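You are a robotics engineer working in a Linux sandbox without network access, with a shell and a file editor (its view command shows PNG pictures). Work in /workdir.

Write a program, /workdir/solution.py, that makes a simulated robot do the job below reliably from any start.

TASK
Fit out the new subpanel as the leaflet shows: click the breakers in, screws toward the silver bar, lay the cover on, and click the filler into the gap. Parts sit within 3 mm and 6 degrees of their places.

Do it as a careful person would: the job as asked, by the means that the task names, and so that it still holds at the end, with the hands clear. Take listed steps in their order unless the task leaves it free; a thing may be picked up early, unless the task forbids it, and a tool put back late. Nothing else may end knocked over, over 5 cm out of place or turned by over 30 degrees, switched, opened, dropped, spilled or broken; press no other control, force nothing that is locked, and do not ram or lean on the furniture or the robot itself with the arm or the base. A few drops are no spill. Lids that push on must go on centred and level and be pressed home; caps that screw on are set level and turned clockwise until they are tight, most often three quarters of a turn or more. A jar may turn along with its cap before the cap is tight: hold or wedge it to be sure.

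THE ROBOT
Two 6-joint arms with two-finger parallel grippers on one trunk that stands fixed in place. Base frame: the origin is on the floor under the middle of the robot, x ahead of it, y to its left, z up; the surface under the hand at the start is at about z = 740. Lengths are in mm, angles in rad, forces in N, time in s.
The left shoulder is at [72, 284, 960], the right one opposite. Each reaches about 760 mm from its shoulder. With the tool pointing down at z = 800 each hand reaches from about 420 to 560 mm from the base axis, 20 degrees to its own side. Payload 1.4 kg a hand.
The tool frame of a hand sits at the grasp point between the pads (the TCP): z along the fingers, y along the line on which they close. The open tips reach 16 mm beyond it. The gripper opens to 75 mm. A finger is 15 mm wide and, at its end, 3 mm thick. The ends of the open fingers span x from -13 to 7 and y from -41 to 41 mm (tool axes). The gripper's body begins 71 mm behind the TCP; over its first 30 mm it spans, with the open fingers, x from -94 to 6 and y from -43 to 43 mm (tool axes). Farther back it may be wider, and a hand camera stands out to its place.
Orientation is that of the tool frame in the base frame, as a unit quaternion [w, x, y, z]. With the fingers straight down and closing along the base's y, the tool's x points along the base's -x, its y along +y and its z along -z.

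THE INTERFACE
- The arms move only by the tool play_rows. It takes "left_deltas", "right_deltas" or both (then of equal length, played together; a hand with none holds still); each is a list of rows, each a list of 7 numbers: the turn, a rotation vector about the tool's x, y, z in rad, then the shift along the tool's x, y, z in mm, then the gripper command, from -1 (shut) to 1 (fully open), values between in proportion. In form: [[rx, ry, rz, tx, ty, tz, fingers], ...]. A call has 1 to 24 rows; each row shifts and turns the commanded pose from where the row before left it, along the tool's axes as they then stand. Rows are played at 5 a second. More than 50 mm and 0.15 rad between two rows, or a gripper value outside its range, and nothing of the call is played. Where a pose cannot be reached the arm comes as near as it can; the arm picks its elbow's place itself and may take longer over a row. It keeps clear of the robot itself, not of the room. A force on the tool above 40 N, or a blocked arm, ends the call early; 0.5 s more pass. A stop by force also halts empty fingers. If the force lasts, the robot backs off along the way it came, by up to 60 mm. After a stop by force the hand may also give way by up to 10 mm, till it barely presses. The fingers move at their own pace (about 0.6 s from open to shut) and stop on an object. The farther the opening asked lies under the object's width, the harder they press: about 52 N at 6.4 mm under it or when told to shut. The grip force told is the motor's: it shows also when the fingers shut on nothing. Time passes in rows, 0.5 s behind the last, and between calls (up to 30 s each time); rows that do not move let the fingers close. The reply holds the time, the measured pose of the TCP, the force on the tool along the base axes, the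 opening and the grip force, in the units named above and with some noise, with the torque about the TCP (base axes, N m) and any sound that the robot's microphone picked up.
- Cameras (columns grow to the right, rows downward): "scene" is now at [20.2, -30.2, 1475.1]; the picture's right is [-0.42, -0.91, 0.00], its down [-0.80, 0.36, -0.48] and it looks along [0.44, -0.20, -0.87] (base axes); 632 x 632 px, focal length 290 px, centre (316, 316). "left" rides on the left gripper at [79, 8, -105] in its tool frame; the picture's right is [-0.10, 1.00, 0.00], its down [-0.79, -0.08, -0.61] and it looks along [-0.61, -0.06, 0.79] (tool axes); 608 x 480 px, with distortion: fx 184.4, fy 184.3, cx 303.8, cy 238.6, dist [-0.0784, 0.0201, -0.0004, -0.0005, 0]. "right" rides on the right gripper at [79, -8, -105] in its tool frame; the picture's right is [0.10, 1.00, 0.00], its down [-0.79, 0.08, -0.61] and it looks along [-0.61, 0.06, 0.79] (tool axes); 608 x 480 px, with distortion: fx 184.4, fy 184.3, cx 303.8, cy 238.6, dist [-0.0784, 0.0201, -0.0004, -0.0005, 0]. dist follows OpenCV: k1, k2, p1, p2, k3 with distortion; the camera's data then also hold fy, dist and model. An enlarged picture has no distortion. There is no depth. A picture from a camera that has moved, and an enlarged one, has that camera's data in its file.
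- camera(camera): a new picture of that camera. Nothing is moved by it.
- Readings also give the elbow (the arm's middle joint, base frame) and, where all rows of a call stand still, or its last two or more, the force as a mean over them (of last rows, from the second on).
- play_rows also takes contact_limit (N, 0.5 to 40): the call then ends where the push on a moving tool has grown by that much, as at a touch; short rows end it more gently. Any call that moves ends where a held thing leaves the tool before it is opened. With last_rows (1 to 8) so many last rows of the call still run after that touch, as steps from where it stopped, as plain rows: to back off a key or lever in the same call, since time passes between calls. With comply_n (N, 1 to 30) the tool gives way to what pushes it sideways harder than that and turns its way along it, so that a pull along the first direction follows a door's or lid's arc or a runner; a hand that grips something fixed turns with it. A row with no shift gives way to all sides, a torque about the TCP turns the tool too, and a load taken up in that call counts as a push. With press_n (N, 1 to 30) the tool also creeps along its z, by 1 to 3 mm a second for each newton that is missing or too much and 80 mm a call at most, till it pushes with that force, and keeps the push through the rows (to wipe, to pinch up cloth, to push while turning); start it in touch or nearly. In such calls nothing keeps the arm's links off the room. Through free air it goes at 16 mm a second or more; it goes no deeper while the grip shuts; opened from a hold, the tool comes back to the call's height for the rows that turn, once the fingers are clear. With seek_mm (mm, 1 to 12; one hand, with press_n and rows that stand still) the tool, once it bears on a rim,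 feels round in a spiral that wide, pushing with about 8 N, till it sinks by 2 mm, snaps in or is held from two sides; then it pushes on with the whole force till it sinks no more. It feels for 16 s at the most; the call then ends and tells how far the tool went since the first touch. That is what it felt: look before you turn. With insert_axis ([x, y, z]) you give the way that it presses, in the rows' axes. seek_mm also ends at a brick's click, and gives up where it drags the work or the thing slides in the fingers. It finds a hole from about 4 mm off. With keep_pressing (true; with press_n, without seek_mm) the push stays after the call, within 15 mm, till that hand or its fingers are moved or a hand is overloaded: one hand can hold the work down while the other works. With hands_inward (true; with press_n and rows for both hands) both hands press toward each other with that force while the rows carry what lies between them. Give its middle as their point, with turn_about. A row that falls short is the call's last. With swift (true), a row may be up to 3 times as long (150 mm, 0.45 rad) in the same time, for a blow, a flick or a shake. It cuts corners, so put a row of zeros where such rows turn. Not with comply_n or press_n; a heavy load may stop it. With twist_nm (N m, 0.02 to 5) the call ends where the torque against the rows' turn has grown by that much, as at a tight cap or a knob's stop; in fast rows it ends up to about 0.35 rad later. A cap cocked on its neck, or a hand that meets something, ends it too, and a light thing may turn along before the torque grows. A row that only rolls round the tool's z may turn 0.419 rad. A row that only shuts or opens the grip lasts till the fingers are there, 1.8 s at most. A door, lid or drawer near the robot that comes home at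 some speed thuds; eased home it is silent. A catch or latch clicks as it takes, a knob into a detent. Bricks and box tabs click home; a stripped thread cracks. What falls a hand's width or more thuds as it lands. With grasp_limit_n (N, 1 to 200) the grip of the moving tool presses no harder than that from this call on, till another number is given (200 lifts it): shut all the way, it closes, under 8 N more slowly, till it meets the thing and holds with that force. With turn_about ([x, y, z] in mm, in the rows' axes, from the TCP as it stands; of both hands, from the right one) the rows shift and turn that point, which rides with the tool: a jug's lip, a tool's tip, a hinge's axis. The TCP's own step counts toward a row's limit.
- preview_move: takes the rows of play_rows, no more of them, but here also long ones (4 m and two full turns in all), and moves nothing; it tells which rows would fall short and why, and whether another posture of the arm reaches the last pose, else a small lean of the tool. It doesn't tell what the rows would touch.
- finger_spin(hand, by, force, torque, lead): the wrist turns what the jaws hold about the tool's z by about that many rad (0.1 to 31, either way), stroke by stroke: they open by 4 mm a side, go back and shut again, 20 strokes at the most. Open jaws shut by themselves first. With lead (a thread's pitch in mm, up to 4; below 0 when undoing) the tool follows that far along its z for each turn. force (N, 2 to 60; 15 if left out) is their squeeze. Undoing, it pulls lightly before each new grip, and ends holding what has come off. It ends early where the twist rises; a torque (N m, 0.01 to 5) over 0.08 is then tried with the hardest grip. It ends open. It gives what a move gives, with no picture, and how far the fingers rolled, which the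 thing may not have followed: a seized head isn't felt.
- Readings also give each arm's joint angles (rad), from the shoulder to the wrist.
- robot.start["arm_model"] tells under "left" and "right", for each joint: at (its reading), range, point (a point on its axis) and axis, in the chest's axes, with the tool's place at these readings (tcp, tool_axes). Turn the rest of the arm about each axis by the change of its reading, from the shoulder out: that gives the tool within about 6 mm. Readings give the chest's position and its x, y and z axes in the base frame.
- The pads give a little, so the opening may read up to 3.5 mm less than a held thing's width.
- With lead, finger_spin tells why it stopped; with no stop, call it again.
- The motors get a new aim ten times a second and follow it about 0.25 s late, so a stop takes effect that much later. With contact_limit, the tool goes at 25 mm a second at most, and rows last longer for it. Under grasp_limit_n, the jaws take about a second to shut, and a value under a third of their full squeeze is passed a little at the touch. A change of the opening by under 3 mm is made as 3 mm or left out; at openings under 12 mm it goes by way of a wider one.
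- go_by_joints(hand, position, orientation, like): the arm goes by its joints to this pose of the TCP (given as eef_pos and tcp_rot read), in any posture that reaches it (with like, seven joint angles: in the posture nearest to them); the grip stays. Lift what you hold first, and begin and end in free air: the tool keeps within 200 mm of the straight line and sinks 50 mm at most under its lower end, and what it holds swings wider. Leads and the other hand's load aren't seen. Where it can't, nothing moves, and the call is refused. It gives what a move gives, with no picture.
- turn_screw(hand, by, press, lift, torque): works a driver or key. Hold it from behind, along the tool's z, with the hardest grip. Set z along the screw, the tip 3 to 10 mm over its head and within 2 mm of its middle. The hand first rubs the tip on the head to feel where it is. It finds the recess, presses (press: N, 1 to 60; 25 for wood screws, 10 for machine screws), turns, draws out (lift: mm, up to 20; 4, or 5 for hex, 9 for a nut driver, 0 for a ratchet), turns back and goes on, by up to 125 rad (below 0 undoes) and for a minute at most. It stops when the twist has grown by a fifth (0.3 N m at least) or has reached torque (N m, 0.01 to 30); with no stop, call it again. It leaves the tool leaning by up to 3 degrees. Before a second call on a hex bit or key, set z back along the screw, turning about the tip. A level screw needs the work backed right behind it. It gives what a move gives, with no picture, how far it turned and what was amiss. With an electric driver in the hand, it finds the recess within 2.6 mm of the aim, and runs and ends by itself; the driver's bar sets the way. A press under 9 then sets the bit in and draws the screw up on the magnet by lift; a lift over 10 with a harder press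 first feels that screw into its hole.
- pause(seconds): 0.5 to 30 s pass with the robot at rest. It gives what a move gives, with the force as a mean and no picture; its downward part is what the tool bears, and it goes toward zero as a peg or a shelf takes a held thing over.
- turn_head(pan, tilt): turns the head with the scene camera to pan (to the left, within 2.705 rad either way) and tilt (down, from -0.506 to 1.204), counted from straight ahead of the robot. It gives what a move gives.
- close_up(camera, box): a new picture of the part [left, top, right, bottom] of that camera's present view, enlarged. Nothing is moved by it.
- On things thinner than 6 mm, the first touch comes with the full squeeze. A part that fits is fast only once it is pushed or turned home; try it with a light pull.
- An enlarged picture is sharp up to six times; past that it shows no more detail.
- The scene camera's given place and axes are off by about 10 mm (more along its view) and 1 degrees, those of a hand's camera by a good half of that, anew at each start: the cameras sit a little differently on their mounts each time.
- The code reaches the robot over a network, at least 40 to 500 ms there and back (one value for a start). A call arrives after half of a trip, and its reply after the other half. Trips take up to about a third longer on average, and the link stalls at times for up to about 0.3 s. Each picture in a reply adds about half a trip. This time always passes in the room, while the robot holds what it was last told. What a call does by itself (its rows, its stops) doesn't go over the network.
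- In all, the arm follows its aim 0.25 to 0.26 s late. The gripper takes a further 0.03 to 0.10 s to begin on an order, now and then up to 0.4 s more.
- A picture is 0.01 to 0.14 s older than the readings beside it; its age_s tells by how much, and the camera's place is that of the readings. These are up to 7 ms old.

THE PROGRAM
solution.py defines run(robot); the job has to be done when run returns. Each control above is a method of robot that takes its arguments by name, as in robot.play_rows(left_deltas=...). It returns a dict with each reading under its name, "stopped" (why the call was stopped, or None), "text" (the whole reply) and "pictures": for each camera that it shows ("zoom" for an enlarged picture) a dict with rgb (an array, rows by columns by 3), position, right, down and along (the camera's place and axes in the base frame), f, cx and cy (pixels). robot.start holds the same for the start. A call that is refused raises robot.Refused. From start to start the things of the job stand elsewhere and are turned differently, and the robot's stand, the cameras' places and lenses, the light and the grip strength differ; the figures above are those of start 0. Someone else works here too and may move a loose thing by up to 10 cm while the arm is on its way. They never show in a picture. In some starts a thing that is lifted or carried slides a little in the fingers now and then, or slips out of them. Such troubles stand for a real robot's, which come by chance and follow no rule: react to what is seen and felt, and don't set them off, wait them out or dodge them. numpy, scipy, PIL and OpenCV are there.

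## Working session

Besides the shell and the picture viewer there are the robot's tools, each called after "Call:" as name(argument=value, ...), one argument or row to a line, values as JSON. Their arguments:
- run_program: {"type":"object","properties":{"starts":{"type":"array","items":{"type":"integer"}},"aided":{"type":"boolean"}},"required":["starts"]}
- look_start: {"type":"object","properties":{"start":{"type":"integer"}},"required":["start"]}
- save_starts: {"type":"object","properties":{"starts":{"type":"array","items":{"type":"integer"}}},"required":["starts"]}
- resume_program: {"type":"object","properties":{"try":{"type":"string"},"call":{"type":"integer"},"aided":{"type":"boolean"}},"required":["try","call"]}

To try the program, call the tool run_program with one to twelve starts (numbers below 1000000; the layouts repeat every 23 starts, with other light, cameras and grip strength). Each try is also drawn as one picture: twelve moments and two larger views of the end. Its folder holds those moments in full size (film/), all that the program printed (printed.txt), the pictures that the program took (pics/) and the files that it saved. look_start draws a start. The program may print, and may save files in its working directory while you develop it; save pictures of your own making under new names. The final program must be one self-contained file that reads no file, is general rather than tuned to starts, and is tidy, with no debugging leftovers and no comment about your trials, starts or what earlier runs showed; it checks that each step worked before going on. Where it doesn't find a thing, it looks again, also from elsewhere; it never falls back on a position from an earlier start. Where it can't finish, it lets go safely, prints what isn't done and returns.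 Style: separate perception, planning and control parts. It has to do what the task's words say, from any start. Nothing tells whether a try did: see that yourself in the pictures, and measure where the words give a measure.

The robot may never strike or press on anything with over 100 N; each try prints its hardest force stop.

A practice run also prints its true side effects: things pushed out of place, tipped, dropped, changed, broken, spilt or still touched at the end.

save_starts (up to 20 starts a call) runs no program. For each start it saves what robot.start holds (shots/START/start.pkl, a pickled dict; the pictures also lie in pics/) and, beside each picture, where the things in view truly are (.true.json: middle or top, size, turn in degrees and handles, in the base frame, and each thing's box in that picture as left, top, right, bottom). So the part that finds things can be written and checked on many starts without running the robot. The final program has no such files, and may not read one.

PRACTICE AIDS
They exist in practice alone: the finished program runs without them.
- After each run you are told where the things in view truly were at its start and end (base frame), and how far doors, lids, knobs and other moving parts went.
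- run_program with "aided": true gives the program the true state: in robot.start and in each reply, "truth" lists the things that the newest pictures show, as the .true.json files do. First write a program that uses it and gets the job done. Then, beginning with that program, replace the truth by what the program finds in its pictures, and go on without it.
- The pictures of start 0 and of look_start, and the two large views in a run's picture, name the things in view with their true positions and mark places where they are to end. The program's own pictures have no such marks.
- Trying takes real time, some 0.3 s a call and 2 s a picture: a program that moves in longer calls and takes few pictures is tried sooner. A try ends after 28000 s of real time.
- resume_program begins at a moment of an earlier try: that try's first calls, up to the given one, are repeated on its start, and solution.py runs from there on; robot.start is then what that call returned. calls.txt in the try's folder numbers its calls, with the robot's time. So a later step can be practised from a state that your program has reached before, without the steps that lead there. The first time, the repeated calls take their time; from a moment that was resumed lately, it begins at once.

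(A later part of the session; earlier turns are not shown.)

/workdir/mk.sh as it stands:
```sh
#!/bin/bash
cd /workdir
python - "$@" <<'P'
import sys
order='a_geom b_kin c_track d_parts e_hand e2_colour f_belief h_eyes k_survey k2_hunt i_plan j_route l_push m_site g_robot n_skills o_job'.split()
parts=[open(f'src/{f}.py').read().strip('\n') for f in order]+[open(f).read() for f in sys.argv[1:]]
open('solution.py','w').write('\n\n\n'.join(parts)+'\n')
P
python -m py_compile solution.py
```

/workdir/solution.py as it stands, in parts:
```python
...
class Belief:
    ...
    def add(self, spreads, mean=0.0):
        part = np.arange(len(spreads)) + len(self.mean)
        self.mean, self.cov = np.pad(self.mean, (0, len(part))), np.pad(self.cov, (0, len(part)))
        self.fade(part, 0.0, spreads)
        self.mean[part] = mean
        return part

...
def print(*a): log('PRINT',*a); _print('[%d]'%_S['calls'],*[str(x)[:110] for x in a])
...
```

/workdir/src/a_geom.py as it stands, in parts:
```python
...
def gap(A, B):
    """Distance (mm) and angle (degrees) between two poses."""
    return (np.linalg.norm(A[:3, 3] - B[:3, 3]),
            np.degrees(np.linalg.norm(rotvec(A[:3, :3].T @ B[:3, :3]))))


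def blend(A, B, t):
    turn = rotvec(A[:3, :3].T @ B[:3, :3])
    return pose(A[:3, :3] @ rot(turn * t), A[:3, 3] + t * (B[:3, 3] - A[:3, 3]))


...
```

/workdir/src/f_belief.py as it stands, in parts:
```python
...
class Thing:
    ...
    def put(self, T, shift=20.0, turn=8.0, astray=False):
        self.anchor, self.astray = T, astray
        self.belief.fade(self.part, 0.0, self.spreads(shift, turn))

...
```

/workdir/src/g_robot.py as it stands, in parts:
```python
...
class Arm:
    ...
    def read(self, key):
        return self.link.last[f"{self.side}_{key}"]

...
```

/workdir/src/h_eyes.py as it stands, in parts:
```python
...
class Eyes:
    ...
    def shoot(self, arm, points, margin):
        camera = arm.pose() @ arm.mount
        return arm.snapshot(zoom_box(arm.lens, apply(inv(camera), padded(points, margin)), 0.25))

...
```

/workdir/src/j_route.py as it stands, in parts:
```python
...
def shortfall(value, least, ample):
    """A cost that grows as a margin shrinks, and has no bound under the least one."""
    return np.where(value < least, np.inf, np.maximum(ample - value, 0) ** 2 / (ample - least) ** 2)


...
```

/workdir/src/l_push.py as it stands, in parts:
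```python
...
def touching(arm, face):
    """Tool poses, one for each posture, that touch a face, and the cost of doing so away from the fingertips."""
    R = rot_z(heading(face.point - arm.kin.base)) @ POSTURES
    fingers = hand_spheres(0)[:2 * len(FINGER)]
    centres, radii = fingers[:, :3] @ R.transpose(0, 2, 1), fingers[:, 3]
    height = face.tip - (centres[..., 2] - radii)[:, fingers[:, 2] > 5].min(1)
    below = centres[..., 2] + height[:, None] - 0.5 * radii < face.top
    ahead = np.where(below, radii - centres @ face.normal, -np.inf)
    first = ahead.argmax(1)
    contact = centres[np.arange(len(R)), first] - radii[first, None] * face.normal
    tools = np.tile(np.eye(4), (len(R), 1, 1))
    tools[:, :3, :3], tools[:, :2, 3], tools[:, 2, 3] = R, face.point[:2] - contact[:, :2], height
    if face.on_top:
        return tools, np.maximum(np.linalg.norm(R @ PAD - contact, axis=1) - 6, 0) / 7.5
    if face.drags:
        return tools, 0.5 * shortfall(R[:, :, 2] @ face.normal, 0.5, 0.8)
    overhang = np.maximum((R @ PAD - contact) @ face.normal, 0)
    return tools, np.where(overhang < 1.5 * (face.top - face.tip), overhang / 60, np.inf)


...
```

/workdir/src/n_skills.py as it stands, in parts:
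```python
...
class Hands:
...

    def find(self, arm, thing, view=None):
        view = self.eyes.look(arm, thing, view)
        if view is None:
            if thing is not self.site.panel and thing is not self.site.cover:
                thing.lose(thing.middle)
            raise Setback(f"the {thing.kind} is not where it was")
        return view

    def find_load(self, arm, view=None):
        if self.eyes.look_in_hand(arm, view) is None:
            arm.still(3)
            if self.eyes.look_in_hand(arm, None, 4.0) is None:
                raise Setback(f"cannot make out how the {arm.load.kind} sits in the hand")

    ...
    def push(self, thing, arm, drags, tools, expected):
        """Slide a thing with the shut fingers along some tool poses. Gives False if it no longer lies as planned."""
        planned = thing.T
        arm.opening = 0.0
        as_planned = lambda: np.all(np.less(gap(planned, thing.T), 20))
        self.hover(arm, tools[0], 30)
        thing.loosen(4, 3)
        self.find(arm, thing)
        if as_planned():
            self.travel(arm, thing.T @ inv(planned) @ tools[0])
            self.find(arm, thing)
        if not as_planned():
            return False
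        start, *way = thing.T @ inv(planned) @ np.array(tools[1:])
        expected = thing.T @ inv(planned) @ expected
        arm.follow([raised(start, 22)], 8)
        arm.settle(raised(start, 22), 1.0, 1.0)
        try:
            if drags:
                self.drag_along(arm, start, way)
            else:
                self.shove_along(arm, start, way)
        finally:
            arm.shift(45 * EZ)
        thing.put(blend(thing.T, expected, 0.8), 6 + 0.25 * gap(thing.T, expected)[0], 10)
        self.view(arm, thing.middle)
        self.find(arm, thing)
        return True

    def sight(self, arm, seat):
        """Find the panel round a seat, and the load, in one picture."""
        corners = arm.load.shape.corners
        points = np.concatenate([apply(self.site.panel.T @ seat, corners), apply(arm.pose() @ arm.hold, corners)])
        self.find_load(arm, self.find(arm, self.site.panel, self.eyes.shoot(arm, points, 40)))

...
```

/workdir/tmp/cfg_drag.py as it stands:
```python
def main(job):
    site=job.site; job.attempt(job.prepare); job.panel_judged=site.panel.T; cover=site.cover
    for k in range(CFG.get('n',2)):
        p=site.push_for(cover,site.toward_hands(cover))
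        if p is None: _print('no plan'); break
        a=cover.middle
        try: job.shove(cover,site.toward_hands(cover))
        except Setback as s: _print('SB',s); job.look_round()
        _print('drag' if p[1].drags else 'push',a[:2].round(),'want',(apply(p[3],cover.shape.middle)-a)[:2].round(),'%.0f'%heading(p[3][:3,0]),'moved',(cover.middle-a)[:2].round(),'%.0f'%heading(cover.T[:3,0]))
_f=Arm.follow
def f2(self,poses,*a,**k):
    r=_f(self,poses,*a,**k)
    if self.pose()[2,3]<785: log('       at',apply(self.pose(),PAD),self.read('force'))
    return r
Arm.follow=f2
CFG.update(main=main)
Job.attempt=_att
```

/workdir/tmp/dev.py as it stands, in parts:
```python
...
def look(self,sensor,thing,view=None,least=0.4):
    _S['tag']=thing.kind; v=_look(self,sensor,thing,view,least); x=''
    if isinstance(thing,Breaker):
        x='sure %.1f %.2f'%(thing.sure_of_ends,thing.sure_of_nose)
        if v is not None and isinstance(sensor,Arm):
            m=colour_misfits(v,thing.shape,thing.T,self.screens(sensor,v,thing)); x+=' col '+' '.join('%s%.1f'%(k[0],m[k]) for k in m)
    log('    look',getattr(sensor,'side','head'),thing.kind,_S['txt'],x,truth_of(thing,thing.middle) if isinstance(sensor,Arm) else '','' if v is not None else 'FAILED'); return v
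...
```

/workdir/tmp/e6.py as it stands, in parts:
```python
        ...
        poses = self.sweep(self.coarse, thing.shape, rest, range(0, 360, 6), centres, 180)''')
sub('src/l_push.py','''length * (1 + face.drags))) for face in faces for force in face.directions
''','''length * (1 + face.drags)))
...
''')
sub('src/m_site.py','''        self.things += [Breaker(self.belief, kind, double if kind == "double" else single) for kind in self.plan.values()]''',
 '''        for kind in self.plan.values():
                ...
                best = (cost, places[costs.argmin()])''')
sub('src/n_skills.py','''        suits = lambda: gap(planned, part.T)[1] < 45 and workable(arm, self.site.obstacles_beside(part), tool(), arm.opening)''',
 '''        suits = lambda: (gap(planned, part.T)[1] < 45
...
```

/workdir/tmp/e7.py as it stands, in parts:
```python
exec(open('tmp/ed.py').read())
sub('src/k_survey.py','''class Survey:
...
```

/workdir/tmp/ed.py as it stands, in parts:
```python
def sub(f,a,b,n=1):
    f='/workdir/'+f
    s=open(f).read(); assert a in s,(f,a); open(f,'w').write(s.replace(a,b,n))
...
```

```bash
cd /workdir && python - <<'P'
exec(open('tmp/ed.py').read())
L,M,N='src/l_push.py','src/m_site.py','src/n_skills.py'
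sub(L,'''        return tools, 0.5 * shortfall(R[:, :, 2] @ face.normal, 0.5, 0.8)
''','''        underside_slope = -R[:, 2, 2] - 0.22 * np.abs(R[:, 2, 1])
        return tools, 0.5 * shortfall(R[:, :, 2] @ face.normal, 0.5, 0.8) + 3 * shortfall(underside_slope, 0.1, 0.35)
''')
sub(N,'''    def find(self, arm, thing, view=None):
        view = self.eyes.look(arm, thing, view)
''','''    def find(self, arm, thing, view=None, least=0.4):
        view = self.eyes.look(arm, thing, view, least)
''')
sub(N,'''self.find_load(arm, self.find(arm, self.site.panel, self.eyes.shoot(arm, points, 40)))''','''self.find_load(arm, self.find(arm, self.site.panel, self.eyes.shoot(arm, points, 40), 0.3))''')
P
grep -n "def put" -A14 src/f_belief.py; grep -n "def find\b\|Hands.find\|Eyes.look\|def look\|drag" tmp/dev.py | head -20; python tmp/ramp.py | tail -11;  python tmp/far2.py
```

```text
49:    def put(self, T, shift=20.0, turn=8.0, astray=False):
50-        self.anchor, self.astray = T, astray
51-        self.belief.fade(self.part, 0.0, self.spreads(shift, turn))
52-
53-    def lose(self, near=None):
54-        self.anchor, self.lost_near = None, self.lost_near if near is None else near
55-
56-    def loosen(self, shift, turn):
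57-        self.belief.cov[self.part, self.part] += self.spreads(shift, turn) ** 2
58-
59-    @property
60-    def T(self):
61-        return nudged(self.anchor, self.belief.mean[self.part], apply(self.anchor, self.shape.middle))
62-
63-    @property
33:_look=Eyes.look
42:def look(self,sensor,thing,view=None,least=0.4):
49:Eyes.look=look
50:_lih=Eyes.look_in_hand
54:Eyes.look_in_hand=lih
68:wrap_(Hands,'push',lambda s,t,a,dr,tools,e:log('  drag' if dr else '  push',a.side,t.kind,t.middle,'->',apply(e,t.shape.middle),'at',apply(inv(t.T),apply(tools[1],PAD))),lambda s,r,t,*a:log('  pushed to',t.middle,'%.0f'%heading(t.T[:3,0])))
(806, 349, 177) 0 (-22, 31, 35) True [132.3  -3.3  37.1] n [ 0.   0.7  2.8  4.6  9.3 12.4] way [ 0.   0.9  2.8  4.6  9.3 12.4]
(741.6, 355.9, 177) 0 (-22, 31, 35) True [132.3  34.8  37.1] n [ 0.   1.   2.8  4.6  9.3 12.5] way [ 0.   1.4  4.   6.7 10.7 15.1]
(748.7, 356.1, 177) 1 (-22, 31, 35) True [132.3  34.8  37.1] n [ 0.   1.   2.8  4.6  9.3 12.5] way [ 0.   1.4  4.   6.7 10.7 15.1]
(811, 341, -116) 0 (-22, 31, 90) True [ 48.9 -11.1  33. ] n [0.  1.  2.3 3.7 6.9 9.3] way [0.  1.  2.1 3.4 5.3 8.4]
(800.5, 341.4, -117) 1 (-22, 31, 65) True [47.6 -9.9 35.3] n [ 0.   0.6  2.4  3.8  7.9 10.5] way [ 0.   1.1  2.7  4.4  7.9 10.7]
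(680, 357, -129) 0 (-22, 31, 35) True [-16.8  -8.1  37.1] n [79.   6.1  2.   0.   4.5  9.3] way [ 0.   1.1  2.8  4.6  9.3 12.5]
(641, 360.5, -128) 1 (-22, 31, 35) True [-16.8  -8.1  37.1] n [79.   6.   2.   0.   4.5  9.3] way [ 0.   1.2  2.8  4.6  9.3 12.5]
(814, 341, -80) 1 (22, 31, -90) True [-78.   -9.8  33. ] n [0.  0.1 1.6 2.7 5.  6.9] way [0.  0.  1.  2.1 5.  6.9]
(710, 310, -61) 1 (22, 31, 35) True [ 1.4 -9.6 37.1] n [ 0.   0.3  2.8  4.5  9.3 12.3] way [79.  77.1 63.  52.7  0.   3. ]
(776, 151, -95) 1 (22, 31, -90) True [-98.9  -9.6  33. ] n [0.  0.  1.3 2.4 5.  6.9] way [0.  0.2 2.  3.  5.  6.9]
(656, 151, -82) 1 (0, 31, -35) True [-4.1 -8.2 37.1] n [79.   4.   0.   0.4  5.   9.6] way [ 0.   1.3  2.8  4.6  9.3 12.5]
(798, 340, -80) dragl e31 [783, 380]->[679, 310] -70 (1s) | dragl e38 [723, 303]->[557, 353] -68 (1s) | OK
(788, 448, -102) dragl e31 [768, 388]->[671, 443] -114 (0s) | dragl e31 [664, 446]->[546, 406] -113 (1s) | OK
(776, 146, -95) dragl e31 [772, 189]->[654, 146] -84 (0s) | dragl e31 [682, 255]->[594, 178] -69 (3s) | OK
(805, 345, -90) dragl e31 [798, 303]->[685, 357] -103 (1s) | dragl e38 [724, 348]->[557, 343] -106 (1s) | OK
(815, 345, -90) dragl e25 [808, 303]->[695, 357] -103 (1s) | dragl e31 [688, 358]->[566, 340] -102 (1s) | OK
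(800, 420, -90) dragl e31 [793, 357]->[690, 395] -106 (0s) | dragl e31 [682, 397]->[560, 386] -106 (1s) | OK
(805, 345, 90) dragl e31 [767, 303]->[685, 357] 77 (0s) | dragl e31 [644, 344]->[556, 342] 76 (1s) | OK
(805, 345, 0) dragl e31 [675, 347]->[675, 344] 1 (0s) | OK
(805, 345, 180) dragl e31 [675, 349]->[675, 344] -179 (0s) | OK
(805, 345, -60) dragl e31 [767, 396]->[688, 316] -50 (0s) | dragl e31 [696, 295]->[560, 320] -54 (1s) | OK
(805, 345, -120) dragl e31 [767, 294]->[682, 331] -128 (0s) | dragl e31 [676, 335]->[558, 369] -127 (1s) | OK
```

```bash
cd /workdir && python - <<'P'
exec(open('tmp/ed.py').read())
L,M,N='src/l_push.py','src/m_site.py','src/n_skills.py'
sub(N,'''        thing.put(blend(thing.T, expected, 0.8), 6 + 0.25 * gap(thing.T, expected)[0], 10)
        self.view(arm, thing.middle)
        self.find(arm, thing)
        return True
''','''        self.find_pushed(arm, thing, thing.T, expected)
        return True

    def find_pushed(self, arm, thing, before, expected):
        """Find a thing that may have gone all the way with a stroke, or hardly at all."""
        assume = lambda share: thing.put(blend(before, expected, share), 6 + 0.25 * gap(before, expected)[0], 10)
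        assume(0.8)
        self.view(arm, thing.middle)
        for share in (0.15, 0.7):
            if self.eyes.look(arm, thing, least=0.5):
                return
            assume(share)
        self.find(arm, thing)
''')
P
./mk.sh tmp/dev.py tmp/cfg_drag.py
```

```text
(no output)
```

Call:
run_program(
  starts=[17,19,16],
)

```text
start 17: the program ran to its end; ended at 253 s after 127 calls; force stops 0; side effects: none; picture: runs/066_start17/film.png
truly, at the start (base frame, mm): new subpanel middle [610.0, -65.0, 774.0], turned -89.0 degrees; subpanel cover middle [806.0, 343.0, 750.0], turned 177.0 degrees; double breaker middle [457.0, 426.0, 765.0], turned 148.0 degrees; twenty amp breaker middle [429.0, 194.0, 778.0], turned -92.0 degrees; fifteen amp breaker middle [423.0, -267.0, 752.0], turned -95.0 degrees; ground fault breaker middle [542.0, 295.0, 752.0], turned -94.0 degrees; twenty amp breaker middle [289.0, 162.0, 752.0], turned -157.0 degrees; fifteen amp breaker middle [298.0, -353.0, 752.0], turned -33.0 degrees; fifteen amp breaker middle [665.0, -387.0, 752.0], turned -180.0 degrees; twenty amp breaker middle [406.0, -93.0, 752.0], turned -64.0 degrees; filler plate middle [479.0, -385.0, 750.0], turned 1.0 degrees
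truly, at the end (base frame, mm): new subpanel middle [610.0, -65.0, 774.0], turned -89.0 degrees; subpanel cover middle [752.0, 326.0, 750.0], turned -177.0 degrees; double breaker middle [457.0, 426.0, 765.0], turned 148.0 degrees; twenty amp breaker middle [429.0, 194.0, 778.0], turned -92.0 degrees; fifteen amp breaker middle [423.0, -267.0, 752.0], turned -95.0 degrees; ground fault breaker middle [542.0, 295.0, 752.0], turned -94.0 degrees; twenty amp breaker middle [289.0, 162.0, 752.0], turned -157.0 degrees; fifteen amp breaker middle [298.0, -353.0, 752.0], turned -33.0 degrees; fifteen amp breaker middle [665.0, -387.0, 752.0], turned -180.0 degrees; twenty amp breaker middle [406.0, -93.0, 752.0], turned -64.0 degrees; filler plate middle [479.0, -385.0, 750.0], turned 1.0 degrees; leaflet middle [870.0, -18.0, 873.0], turned -96.0 degrees
drag [807. 350.] want [-49.   2.] 177 moved [-48.  -3.] 177
drag [759. 347.] want [ -6. -15.] -177 moved [ -7. -17.] -177

start 19: the program ran to its end; ended at 161 s after 99 calls; force stops 0; side effects: none; picture: runs/066_start19/film.png
truly, at the start (base frame, mm): new subpanel middle [601.0, -44.0, 774.0], turned -91.0 degrees; subpanel cover middle [799.0, 345.0, 750.0], turned -116.0 degrees; double breaker middle [531.0, 361.0, 765.0], turned -57.0 degrees; twenty amp breaker middle [409.0, 117.0, 752.0], turned -136.0 degrees; fifteen amp breaker middle [375.0, -504.0, 752.0], turned -5.0 degrees; ground fault breaker middle [536.0, 227.0, 752.0], turned 71.0 degrees; twenty amp breaker middle [320.0, 249.0, 752.0], turned 147.0 degrees; fifteen amp breaker middle [574.0, -272.0, 752.0], turned 54.0 degrees; fifteen amp breaker middle [313.0, -319.0, 752.0], turned 13.0 degrees; twenty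 amp breaker middle [495.0, -317.0, 778.0], turned 178.0 degrees; filler plate middle [505.0, -407.0, 750.0], turned -149.0 degrees
truly, at the end (base frame, mm): new subpanel middle [601.0, -44.0, 774.0], turned -91.0 degrees; subpanel cover middle [712.0, 354.0, 750.0], turned -128.0 degrees; double breaker middle [531.0, 361.0, 765.0], turned -57.0 degrees; twenty amp breaker middle [409.0, 117.0, 752.0], turned -136.0 degrees; fifteen amp breaker middle [375.0, -504.0, 752.0], turned -5.0 degrees; ground fault breaker middle [536.0, 227.0, 752.0], turned 71.0 degrees; twenty amp breaker middle [320.0, 249.0, 752.0], turned 147.0 degrees; fifteen amp breaker middle [574.0, -272.0, 752.0], turned 54.0 degrees; fifteen amp breaker middle [313.0, -319.0, 752.0], turned 13.0 degrees; twenty amp breaker middle [495.0, -317.0, 778.0], turned 178.0 degrees; filler plate middle [505.0, -407.0, 750.0], turned -149.0 degrees
drag [813. 339.] want [-89.  15.] -124 moved [-89.  11.] -129
push [724. 350.] want [-6. -4.] -127 moved [-3. -3.] -128

start 16: the program ran to its end; ended at 169 s after 105 calls; force stops 0; side effects: none; picture: runs/066_start16/film.png
truly, at the start (base frame, mm): new subpanel middle [588.0, -19.0, 774.0], turned -91.0 degrees; subpanel cover middle [798.0, 340.0, 750.0], turned -80.0 degrees; double breaker middle [400.0, 401.0, 765.0], turned 4.0 degrees; twenty amp breaker middle [423.0, 292.0, 752.0], turned -57.0 degrees; fifteen amp breaker middle [656.0, -512.0, 752.0], turned -64.0 degrees; ground fault breaker middle [395.0, 153.0, 752.0], turned -122.0 degrees; twenty amp breaker middle [412.0, -8.0, 752.0], turned -147.0 degrees; fifteen amp breaker middle [343.0, -269.0, 752.0], turned -2.0 degrees; fifteen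 amp breaker middle [499.0, -269.0, 752.0], turned -177.0 degrees; twenty amp breaker middle [409.0, -439.0, 752.0], turned -161.0 degrees; filler plate middle [536.0, -545.0, 750.0], turned 0.0 degrees
truly, at the end (base frame, mm): new subpanel middle [588.0, -19.0, 774.0], turned -91.0 degrees; subpanel cover middle [573.0, 377.0, 750.0], turned -77.0 degrees; double breaker middle [400.0, 401.0, 765.0], turned 4.0 degrees; twenty amp breaker middle [423.0, 292.0, 752.0], turned -57.0 degrees; fifteen amp breaker middle [656.0, -512.0, 752.0], turned -64.0 degrees; ground fault breaker middle [395.0, 153.0, 752.0], turned -122.0 degrees; twenty amp breaker middle [412.0, -8.0, 752.0], turned -147.0 degrees; fifteen amp breaker middle [343.0, -269.0, 752.0], turned -2.0 degrees; fifteen amp breaker middle [499.0, -269.0, 752.0], turned -177.0 degrees; twenty amp breaker middle [409.0, -439.0, 752.0], turned -161.0 degrees; filler plate middle [536.0, -545.0, 750.0], turned 0.0 degrees
drag [816. 342.] want [-117.    9.] -67 moved [-112.    2.] -63
drag [704. 344.] want [-121.   34.] -70 moved [-116.   33.] -77
```

```bash
cd /workdir && ./mk.sh && cp solution.py tmp/final_v2.py && wc -l solution.py && awk 'length>120{print FILENAME": "FNR}' solution.py; python - <<'P'
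import ast,re
s=open('solution.py').read(); t=ast.parse(s)
names=set()
for n in ast.walk(t):
    if isinstance(n,(ast.FunctionDef,ast.ClassDef)): names.add(n.name)
for n in t.body:
    if isinstance(n,ast.Assign):
        for x in n.targets:
            for y in ast.walk(x):
                if isinstance(y,ast.Name): names.add(y.id)
    if isinstance(n,(ast.Import,ast.ImportFrom)):
        for a in n.names: names.add(a.asname or a.name)
print('unused',[n for n in names if len(re.findall(r'\b'+n+r'\b',s))<2])
for f in ast.walk(t):
    if isinstance(f,ast.FunctionDef):
        st={x.id for x in ast.walk(f) if isinstance(x,ast.Name) and isinstance(x.ctx,ast.Store)}|{a.arg for a in f.args.args}
        ld={x.id for x in ast.walk(f) if isinstance(x,ast.Name) and isinstance(x.ctx,ast.Load)}
        u=st-ld-{'_','self'}
        if u: print(f.name,u)
P
grep -n "truth\|open(\|pickle\|print(\|TODO\|debug" solution.py; head -30 solution.py
```

```text
2930 solution.py
unused []
reconsider {'fit', 'view', 'solids'}
examine {'solids', 'view'}
screens {'but', 'view'}
2757:                print("Setback:", setback)
2926:        print(f"Not done, still to go in: {undone}." if undone else "The subpanel is fitted out.")
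"""Fits out a subpanel as its leaflet shows: the breakers first, then the cover, then the filler.

Perception  fits models of the parts to the edges in pictures, and learns the errors of cameras and arms as it goes.
Planning    chooses grasps, regrasps by way of the table, pushes for what lies too far, and free paths.
Control     plays the moves, feels for contact and listens for the catches.

A step that goes otherwise than planned raises a Setback; the table is then looked over and the step is tried again.
Lengths are in mm and forces in N; poses are 4 x 4 matrices in the robot's base frame unless said otherwise.
"""

import itertools

import cv2
import numpy as np
from scipy.optimize import linear_sum_assignment
from scipy.spatial.transform import Rotation

# ======================================================================================
# Geometry
# ======================================================================================

EX, EY, EZ = np.eye(3)


def unit(v):
    v = np.asarray(v, float)
    return v / np.maximum(np.linalg.norm(v, axis=-1, keepdims=True), 1e-12)


def rot(vector):
```

Call:
run_program(
  starts=[39,40,42,46,47,48,50,51,52,53,54],
)

```text
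start 39: the program ran to its end; ended at 1589 s after 1089 calls; force stops 0; side effects: none; picture: runs/067_start39/film.png
truly, at the start (base frame, mm): new subpanel middle [588.0, -19.0, 774.0], turned -91.0 degrees; subpanel cover middle [798.0, 340.0, 750.0], turned -80.0 degrees; double breaker middle [400.0, 401.0, 765.0], turned 4.0 degrees; twenty amp breaker middle [423.0, 292.0, 752.0], turned -57.0 degrees; fifteen amp breaker middle [656.0, -512.0, 752.0], turned -64.0 degrees; ground fault breaker middle [395.0, 153.0, 752.0], turned -122.0 degrees; twenty amp breaker middle [412.0, -8.0, 752.0], turned -147.0 degrees; fifteen amp breaker middle [343.0, -269.0, 752.0], turned -2.0 degrees; fifteen amp breaker middle [499.0, -269.0, 752.0], turned -177.0 degrees; twenty amp breaker middle [409.0, -439.0, 752.0], turned -161.0 degrees; filler plate middle [536.0, -545.0, 750.0], turned 0.0 degrees
truly, at the end (base frame, mm): new subpanel middle [457.0, -18.0, 774.0], turned -90.0 degrees; subpanel cover middle [457.0, -18.0, 810.0], turned -90.0 degrees; double breaker middle [472.0, 84.0, 794.0], turned -90.0 degrees; twenty amp breaker middle [472.0, -132.0, 794.0], turned -90.0 degrees; fifteen amp breaker middle [472.0, -106.0, 794.0], turned -90.0 degrees; ground fault breaker middle [472.0, -5.0, 794.0], turned -91.0 degrees; twenty amp breaker middle [472.0, -30.0, 794.0], turned -91.0 degrees; fifteen amp breaker middle [472.0, -81.0, 794.0], turned -90.0 degrees; fifteen amp breaker middle [472.0, 21.0, 794.0], turned -90.0 degrees; twenty amp breaker middle [472.0, 46.0, 794.0], turned -90.0 degrees; filler plate middle [472.0, -57.0, 821.0], turned 90.0 degrees
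Setback: the double is not where it was
The subpanel is fitted out.

start 40: the program ran to its end; ended at 1628 s after 1173 calls; force stops 1, the hardest at 48 N; side effects: none; picture: runs/067_start40/film.png
truly, at the start (base frame, mm): new subpanel middle [610.0, -65.0, 774.0], turned -89.0 degrees; subpanel cover middle [806.0, 343.0, 750.0], turned 177.0 degrees; double breaker middle [457.0, 426.0, 765.0], turned 148.0 degrees; twenty amp breaker middle [429.0, 194.0, 778.0], turned -92.0 degrees; fifteen amp breaker middle [423.0, -267.0, 752.0], turned -95.0 degrees; ground fault breaker middle [542.0, 295.0, 752.0], turned -94.0 degrees; twenty amp breaker middle [289.0, 162.0, 752.0], turned -157.0 degrees; fifteen amp breaker middle [298.0, -353.0, 752.0], turned -33.0 degrees; fifteen amp breaker middle [665.0, -387.0, 752.0], turned -180.0 degrees; twenty amp breaker middle [406.0, -93.0, 752.0], turned -64.0 degrees; filler plate middle [479.0, -385.0, 750.0], turned 1.0 degrees
truly, at the end (base frame, mm): new subpanel middle [544.0, -71.0, 774.0], turned -89.0 degrees; subpanel cover middle [539.0, -64.0, 820.0], turned -91.0 degrees; double breaker middle [556.0, 31.0, 793.0], turned -88.0 degrees; twenty amp breaker middle [557.0, -7.0, 794.0], turned -89.0 degrees; fifteen amp breaker middle [557.0, -33.0, 794.0], turned -89.0 degrees; ground fault breaker middle [558.0, -58.0, 794.0], turned -88.0 degrees; twenty amp breaker middle [559.0, -83.0, 794.0], turned -89.0 degrees; fifteen amp breaker middle [560.0, -134.0, 794.0], turned -89.0 degrees; fifteen amp breaker middle [561.0, -159.0, 794.0], turned -89.0 degrees; twenty amp breaker middle [562.0, -185.0, 794.0], turned -90.0 degrees; filler plate middle [358.0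, -280.0, 750.0], turned -1.0 degrees
Setback: the twenty is not where it was
Setback: the ground fault slipped out of the fingers
Setback: the right arm was held up
Setback: not found: panel
Setback: not found: panel
Setback: not found: panel
Setback: not found: panel
Setback: not found: panel
Setback: not found: panel
Not done, still to go in: the filler.

start 42: the program ran to its end; ended at 1952 s after 1402 calls; force stops 0; side effects: none; picture: runs/067_start42/film.png
truly, at the start (base frame, mm): new subpanel middle [601.0, -44.0, 774.0], turned -91.0 degrees; subpanel cover middle [799.0, 345.0, 750.0], turned -116.0 degrees; double breaker middle [531.0, 361.0, 765.0], turned -57.0 degrees; twenty amp breaker middle [409.0, 117.0, 752.0], turned -136.0 degrees; fifteen amp breaker middle [375.0, -504.0, 752.0], turned -5.0 degrees; ground fault breaker middle [536.0, 227.0, 752.0], turned 71.0 degrees; twenty amp breaker middle [320.0, 249.0, 752.0], turned 147.0 degrees; fifteen amp breaker middle [574.0, -272.0, 752.0], turned 54.0 degrees; fifteen amp breaker middle [313.0, -319.0, 752.0], turned 13.0 degrees; twenty amp breaker middle [495.0, -317.0, 778.0], turned 178.0 degrees; filler plate middle [505.0, -407.0, 750.0], turned -149.0 degrees
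truly, at the end (base frame, mm): new subpanel middle [475.0, -39.0, 774.0], turned -91.0 degrees; subpanel cover middle [476.0, -40.0, 810.0], turned -91.0 degrees; double breaker middle [492.0, 62.0, 794.0], turned -91.0 degrees; twenty amp breaker middle [490.0, -52.0, 794.0], turned -91.0 degrees; fifteen amp breaker middle [489.0, -103.0, 794.0], turned -91.0 degrees; ground fault breaker middle [491.0, -27.0, 793.0], turned -91.0 degrees; twenty amp breaker middle [488.0, -154.0, 794.0], turned -91.0 degrees; fifteen amp breaker middle [489.0, -128.0, 794.0], turned -90.0 degrees; fifteen amp breaker middle [491.0, -1.0, 794.0], turned -92.0 degrees; twenty amp breaker middle [491.0, 24.0, 794.0], turned -91.0 degrees; filler plate middle [490.0, -78.0, 821.0], turned -91.0 degrees
Setback: the twenty slipped out of the fingers
Setback: the double slipped out of the fingers
Setback: the ground fault slipped out of the fingers
Setback: the fifteen slipped out of the fingers
Setback: the fifteen slipped out of the fingers
The subpanel is fitted out.

start 46: the program ran to its end; ended at 1605 s after 1151 calls; force stops 0; side effects: none; picture: runs/067_start46/film.png
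truly, at the start (base frame, mm): new subpanel middle [429.0, -278.0, 774.0], turned -6.0 degrees; subpanel cover middle [726.0, 78.0, 750.0], turned -5.0 degrees; double breaker middle [486.0, 134.0, 765.0], turned -97.0 degrees; twenty amp breaker middle [328.0, 104.0, 752.0], turned -103.0 degrees; fifteen amp breaker middle [582.0, -536.0, 752.0], turned 64.0 degrees; ground fault breaker middle [473.0, -8.0, 752.0], turned -87.0 degrees; twenty amp breaker middle [332.0, -65.0, 752.0], turned -158.0 degrees; fifteen amp breaker middle [617.0, -704.0, 752.0], turned -145.0 degrees; fifteen amp breaker middle [427.0, -566.0, 752.0], turned 78.0 degrees; twenty amp breaker middle [281.0, -635.0, 752.0], turned -108.0 degrees; filler plate middle [483.0, -796.0, 750.0], turned -177.0 degrees
truly, at the end (base frame, mm): new subpanel middle [429.0, -278.0, 774.0], turned -6.0 degrees; subpanel cover middle [430.0, -278.0, 810.0], turned -7.0 degrees; double breaker middle [329.0, -251.0, 794.0], turned -6.0 degrees; twenty amp breaker middle [544.0, -275.0, 794.0], turned -7.0 degrees; fifteen amp breaker middle [493.0, -270.0, 794.0], turned -7.0 degrees; ground fault breaker middle [418.0, -261.0, 794.0], turned -6.0 degrees; twenty amp breaker middle [367.0, -256.0, 794.0], turned -7.0 degrees; fifteen amp breaker middle [392.0, -258.0, 794.0], turned -6.0 degrees; fifteen amp breaker middle [519.0, -272.0, 794.0], turned -7.0 degrees; twenty amp breaker middle [443.0, -264.0, 794.0], turned -7.0 degrees; filler plate middle [469.0, -267.0, 821.0], turned 173.0 degrees
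The subpanel is fitted out.

start 47: the program ran to its end; ended at 1724 s after 1262 calls; force stops 0; side effects: none; picture: runs/067_start47/film.png
truly, at the start (base frame, mm): new subpanel middle [586.0, -29.0, 774.0], turned 82.0 degrees; subpanel cover middle [743.0, 353.0, 750.0], turned -62.0 degrees; double breaker middle [358.0, 256.0, 765.0], turned -146.0 degrees; twenty amp breaker middle [486.0, 331.0, 752.0], turned 6.0 degrees; fifteen amp breaker middle [595.0, -497.0, 752.0], turned -126.0 degrees; ground fault breaker middle [414.0, 144.0, 752.0], turned -69.0 degrees; twenty amp breaker middle [378.0, 43.0, 752.0], turned 12.0 degrees; fifteen amp breaker middle [382.0, -92.0, 752.0], turned -11.0 degrees; fifteen amp breaker middle [456.0, -258.0, 752.0], turned 47.0 degrees; twenty amp breaker middle [405.0, -441.0, 752.0], turned 7.0 degrees; filler plate middle [557.0, -359.0, 750.0], turned 75.0 degrees
truly, at the end (base frame, mm): new subpanel middle [464.0, -5.0, 774.0], turned 83.0 degrees; subpanel cover middle [463.0, -6.0, 810.0], turned 83.0 degrees; double breaker middle [436.0, -104.0, 794.0], turned 82.0 degrees; twenty amp breaker middle [441.0, -66.0, 794.0], turned 82.0 degrees; fifteen amp breaker middle [444.0, -41.0, 794.0], turned 83.0 degrees; ground fault breaker middle [447.0, -16.0, 794.0], turned 83.0 degrees; twenty amp breaker middle [464.0, 110.0, 794.0], turned 83.0 degrees; fifteen amp breaker middle [457.0, 60.0, 794.0], turned 82.0 degrees; fifteen amp breaker middle [461.0, 85.0, 794.0], turned 83.0 degrees; twenty amp breaker middle [451.0, 9.0, 794.0], turned 82.0 degrees; filler plate middle [453.0, 34.0, 821.0], turned 83.0 degrees
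Setback: the twenty slipped out of the fingers
Setback: the fifteen slipped out of the fingers
Setback: the fifteen is not where it was
Setback: the twenty slipped out of the fingers
The subpanel is fitted out.

start 48: the program ran to its end; ended at 1426 s after 1091 calls; force stops 1, the hardest at 40 N; side effects: none; picture: runs/067_start48/film.png
truly, at the start (base frame, mm): new subpanel middle [395.0, -198.0, 774.0], turned -173.0 degrees; subpanel cover middle [684.0, 155.0, 750.0], turned 110.0 degrees; double breaker middle [447.0, 268.0, 765.0], turned -82.0 degrees; twenty amp breaker middle [284.0, 142.0, 752.0], turned -113.0 degrees; fifteen amp breaker middle [304.0, -455.0, 752.0], turned 151.0 degrees; ground fault breaker middle [339.0, -3.0, 752.0], turned 79.0 degrees; twenty amp breaker middle [423.0, 143.0, 752.0], turned -67.0 degrees; fifteen amp breaker middle [587.0, -576.0, 752.0], turned 104.0 degrees; fifteen amp breaker middle [550.0, -378.0, 752.0], turned -137.0 degrees; twenty amp breaker middle [449.0, -430.0, 752.0], turned 177.0 degrees; filler plate middle [410.0, -597.0, 750.0], turned -142.0 degrees
truly, at the end (base frame, mm): new subpanel middle [395.0, -198.0, 774.0], turned -173.0 degrees; subpanel cover middle [394.0, -198.0, 810.0], turned -173.0 degrees; double breaker middle [498.0, -201.0, 794.0], turned -173.0 degrees; twenty amp breaker middle [460.0, -206.0, 794.0], turned -173.0 degrees; fifteen amp breaker middle [309.0, -224.0, 794.0], turned -173.0 degrees; ground fault breaker middle [410.0, -212.0, 794.0], turned -173.0 degrees; twenty amp breaker middle [384.0, -215.0, 794.0], turned -173.0 degrees; fifteen amp breaker middle [435.0, -209.0, 794.0], turned -173.0 degrees; fifteen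 amp breaker middle [334.0, -221.0, 794.0], turned -173.0 degrees; twenty amp breaker middle [283.0, -227.0, 794.0], turned -173.0 degrees; filler plate middle [358.0, -217.0, 821.0], turned 7.0 degrees
Setback: the fifteen is not where it was
Setback: the right arm was held up
Setback: the fifteen slipped out of the fingers
The subpanel is fitted out.

start 50: the program ran to its end; ended at 1634 s after 1191 calls; force stops 0; side effects: none; picture: runs/067_start50/film.png
truly, at the start (base frame, mm): new subpanel middle [553.0, -74.0, 774.0], turned -93.0 degrees; subpanel cover middle [735.0, 283.0, 750.0], turned -174.0 degrees; double breaker middle [397.0, 377.0, 765.0], turned -70.0 degrees; twenty amp breaker middle [334.0, 98.0, 752.0], turned 165.0 degrees; fifteen amp breaker middle [342.0, -543.0, 752.0], turned -13.0 degrees; ground fault breaker middle [426.0, 248.0, 778.0], turned -103.0 degrees; twenty amp breaker middle [348.0, -6.0, 752.0], turned 159.0 degrees; fifteen amp breaker middle [587.0, -591.0, 752.0], turned -82.0 degrees; fifteen amp breaker middle [382.0, -368.0, 752.0], turned 34.0 degrees; twenty amp breaker middle [292.0, -137.0, 752.0], turned -115.0 degrees; filler plate middle [626.0, -475.0, 750.0], turned 73.0 degrees
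truly, at the end (base frame, mm): new subpanel middle [419.0, -101.0, 774.0], turned -93.0 degrees; subpanel cover middle [419.0, -102.0, 810.0], turned -94.0 degrees; double breaker middle [439.0, -1.0, 794.0], turned -93.0 degrees; twenty amp breaker middle [433.0, -115.0, 794.0], turned -94.0 degrees; fifteen amp breaker middle [430.0, -165.0, 794.0], turned -94.0 degrees; ground fault breaker middle [434.0, -89.0, 794.0], turned -94.0 degrees; twenty amp breaker middle [437.0, -39.0, 794.0], turned -93.0 degrees; fifteen amp breaker middle [429.0, -191.0, 794.0], turned -94.0 degrees; fifteen amp breaker middle [436.0, -64.0, 794.0], turned -94.0 degrees; twenty amp breaker middle [427.0, -216.0, 794.0], turned -94.0 degrees; filler plate middle [431.0, -141.0, 821.0], turned 86.0 degrees
The subpanel is fitted out.

start 51: the program ran to its end; ended at 1871 s after 1302 calls; force stops 0; side effects: none; picture: runs/067_start51/film.png
truly, at the start (base frame, mm): new subpanel middle [455.0, -227.0, 774.0], turned -10.0 degrees; subpanel cover middle [776.0, 146.0, 750.0], turned -95.0 degrees; double breaker middle [496.0, 255.0, 765.0], turned 34.0 degrees; twenty amp breaker middle [514.0, -3.0, 752.0], turned -106.0 degrees; fifteen amp breaker middle [540.0, -665.0, 752.0], turned -44.0 degrees; ground fault breaker middle [521.0, 178.0, 752.0], turned -147.0 degrees; twenty amp breaker middle [379.0, 60.0, 752.0], turned 11.0 degrees; fifteen amp breaker middle [493.0, -554.0, 752.0], turned 151.0 degrees; fifteen amp breaker middle [394.0, -695.0, 752.0], turned -113.0 degrees; twenty amp breaker middle [488.0, -446.0, 752.0], turned 110.0 degrees; filler plate middle [723.0, -606.0, 750.0], turned -125.0 degrees
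truly, at the end (base frame, mm): new subpanel middle [455.0, -227.0, 774.0], turned -10.0 degrees; subpanel cover middle [456.0, -228.0, 810.0], turned -10.0 degrees; double breaker middle [358.0, -195.0, 794.0], turned -10.0 degrees; twenty amp breaker middle [395.0, -201.0, 794.0], turned -10.0 degrees; fifteen amp breaker middle [420.0, -206.0, 794.0], turned -10.0 degrees; ground fault breaker middle [445.0, -210.0, 794.0], turned -10.0 degrees; twenty amp breaker middle [570.0, -232.0, 794.0], turned -10.0 degrees; fifteen amp breaker middle [545.0, -228.0, 794.0], turned -10.0 degrees; fifteen amp breaker middle [520.0, -224.0, 794.0], turned -10.0 degrees; twenty amp breaker middle [470.0, -215.0, 794.0], turned -10.0 degrees; filler plate middle [496.0, -220.0, 821.0], turned -11.0 degrees
Setback: the twenty slipped out of the fingers
Setback: the double slipped out of the fingers
The subpanel is fitted out.

start 52: the program ran to its end; ended at 1885 s after 1614 calls; force stops 1, the hardest at 43 N; side effects: none; picture: runs/067_start52/film.png
truly, at the start (base frame, mm): new subpanel middle [578.0, -34.0, 774.0], turned -88.0 degrees; subpanel cover middle [782.0, 345.0, 750.0], turned 74.0 degrees; double breaker middle [423.0, 402.0, 765.0], turned -14.0 degrees; twenty amp breaker middle [354.0, 190.0, 752.0], turned 37.0 degrees; fifteen amp breaker middle [331.0, -514.0, 752.0], turned 53.0 degrees; ground fault breaker middle [386.0, 9.0, 752.0], turned -140.0 degrees; twenty amp breaker middle [551.0, 308.0, 752.0], turned 69.0 degrees; fifteen amp breaker middle [640.0, -264.0, 752.0], turned -76.0 degrees; fifteen amp breaker middle [353.0, -98.0, 752.0], turned 36.0 degrees; twenty amp breaker middle [501.0, -249.0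, 752.0], turned -74.0 degrees; filler plate middle [629.0, -439.0, 750.0], turned -76.0 degrees
truly, at the end (base frame, mm): new subpanel middle [462.0, -52.0, 774.0], turned -93.0 degrees; subpanel cover middle [463.0, -52.0, 810.0], turned -93.0 degrees; double breaker middle [483.0, 49.0, 794.0], turned -94.0 degrees; twenty amp breaker middle [477.0, -65.0, 794.0], turned -94.0 degrees; fifteen amp breaker middle [474.0, -117.0, 794.0], turned -92.0 degrees; ground fault breaker middle [478.0, -40.0, 794.0], turned -94.0 degrees; twenty amp breaker middle [471.0, -167.0, 794.0], turned -93.0 degrees; fifteen amp breaker middle [472.0, -142.0, 794.0], turned -93.0 degrees; fifteen amp breaker middle [480.0, -15.0, 794.0], turned -94.0 degrees; twenty amp breaker middle [481.0, 11.0, 794.0], turned -93.0 degrees; filler plate middle [440.0, -370.0, 750.0], turned -86.0 degrees
Setback: the filler does not go into its seat
Setback: the right arm was held up
Setback: no free way for the right hand
Setback: no free way for the right hand
Setback: no free way for the right hand
Setback: no free way for the right hand
Setback: no free way for the right hand
Not done, still to go in: the filler.

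start 53: the program ran to its end; ended at 1425 s after 1197 calls; force stops 0; side effects: none; picture: runs/067_start53/film.png
truly, at the start (base frame, mm): new subpanel middle [543.0, -116.0, 774.0], turned 86.0 degrees; subpanel cover middle [681.0, 338.0, 750.0], turned 84.0 degrees; double breaker middle [466.0, 394.0, 765.0], turned -154.0 degrees; twenty amp breaker middle [341.0, 253.0, 752.0], turned 168.0 degrees; fifteen amp breaker middle [681.0, -438.0, 752.0], turned 18.0 degrees; ground fault breaker middle [471.0, 147.0, 752.0], turned 8.0 degrees; twenty amp breaker middle [341.0, -12.0, 752.0], turned 64.0 degrees; fifteen amp breaker middle [373.0, -556.0, 752.0], turned 24.0 degrees; fifteen amp breaker middle [439.0, -421.0, 752.0], turned 29.0 degrees; twenty amp breaker middle [303.0, -316.0, 752.0], turned 93.0 degrees; filler plate middle [543.0, -316.0, 750.0], turned 89.0 degrees
truly, at the end (base frame, mm): new subpanel middle [543.0, -117.0, 774.0], turned 86.0 degrees; subpanel cover middle [542.0, -118.0, 810.0], turned 86.0 degrees; double breaker middle [521.0, -218.0, 794.0], turned 86.0 degrees; twenty amp breaker middle [536.0, -2.0, 794.0], turned 86.0 degrees; fifteen amp breaker middle [525.0, -154.0, 794.0], turned 85.0 degrees; ground fault breaker middle [527.0, -129.0, 794.0], turned 85.0 degrees; twenty amp breaker middle [523.0, -179.0, 794.0], turned 86.0 degrees; fifteen amp breaker middle [532.0, -53.0, 794.0], turned 86.0 degrees; fifteen amp breaker middle [534.0, -28.0, 794.0], turned 85.0 degrees; twenty amp breaker middle [529.0, -104.0, 794.0], turned 85.0 degrees; filler plate middle [530.0, -79.0, 821.0], turned 86.0 degrees
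The subpanel is fitted out.

start 54: the program ran to its end; ended at 1766 s after 1155 calls; force stops 0; side effects: none; picture: runs/067_start54/film.png
truly, at the start (base frame, mm): new subpanel middle [370.0, -201.0, 774.0], turned 5.0 degrees; subpanel cover middle [737.0, 116.0, 750.0], turned 117.0 degrees; double breaker middle [504.0, 211.0, 765.0], turned 52.0 degrees; twenty amp breaker middle [461.0, -16.0, 752.0], turned -45.0 degrees; fifteen amp breaker middle [482.0, -383.0, 752.0], turned 178.0 degrees; ground fault breaker middle [470.0, 60.0, 752.0], turned -21.0 degrees; twenty amp breaker middle [602.0, -258.0, 752.0], turned -110.0 degrees; fifteen amp breaker middle [449.0, -513.0, 752.0], turned -41.0 degrees; fifteen amp breaker middle [297.0, -602.0, 752.0], turned 172.0 degrees; twenty amp breaker middle [367.0, -375.0, 752.0], turned 125.0 degrees; filler plate middle [553.0, -729.0, 750.0], turned -21.0 degrees
truly, at the end (base frame, mm): new subpanel middle [370.0, -201.0, 774.0], turned 5.0 degrees; subpanel cover middle [370.0, -201.0, 810.0], turned 5.0 degrees; double breaker middle [268.0, -195.0, 794.0], turned 5.0 degrees; twenty amp breaker middle [483.0, -176.0, 794.0], turned 6.0 degrees; fifteen amp breaker middle [331.0, -190.0, 794.0], turned 5.0 degrees; ground fault breaker middle [356.0, -187.0, 794.0], turned 5.0 degrees; twenty amp breaker middle [305.0, -192.0, 794.0], turned 5.0 degrees; fifteen amp breaker middle [432.0, -181.0, 794.0], turned 5.0 degrees; fifteen amp breaker middle [457.0, -179.0, 794.0], turned 5.0 degrees; twenty amp breaker middle [381.0, -185.0, 794.0], turned 5.0 degrees; filler plate middle [407.0, -183.0, 821.0], turned -176.0 degrees
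The subpanel is fitted out.
```

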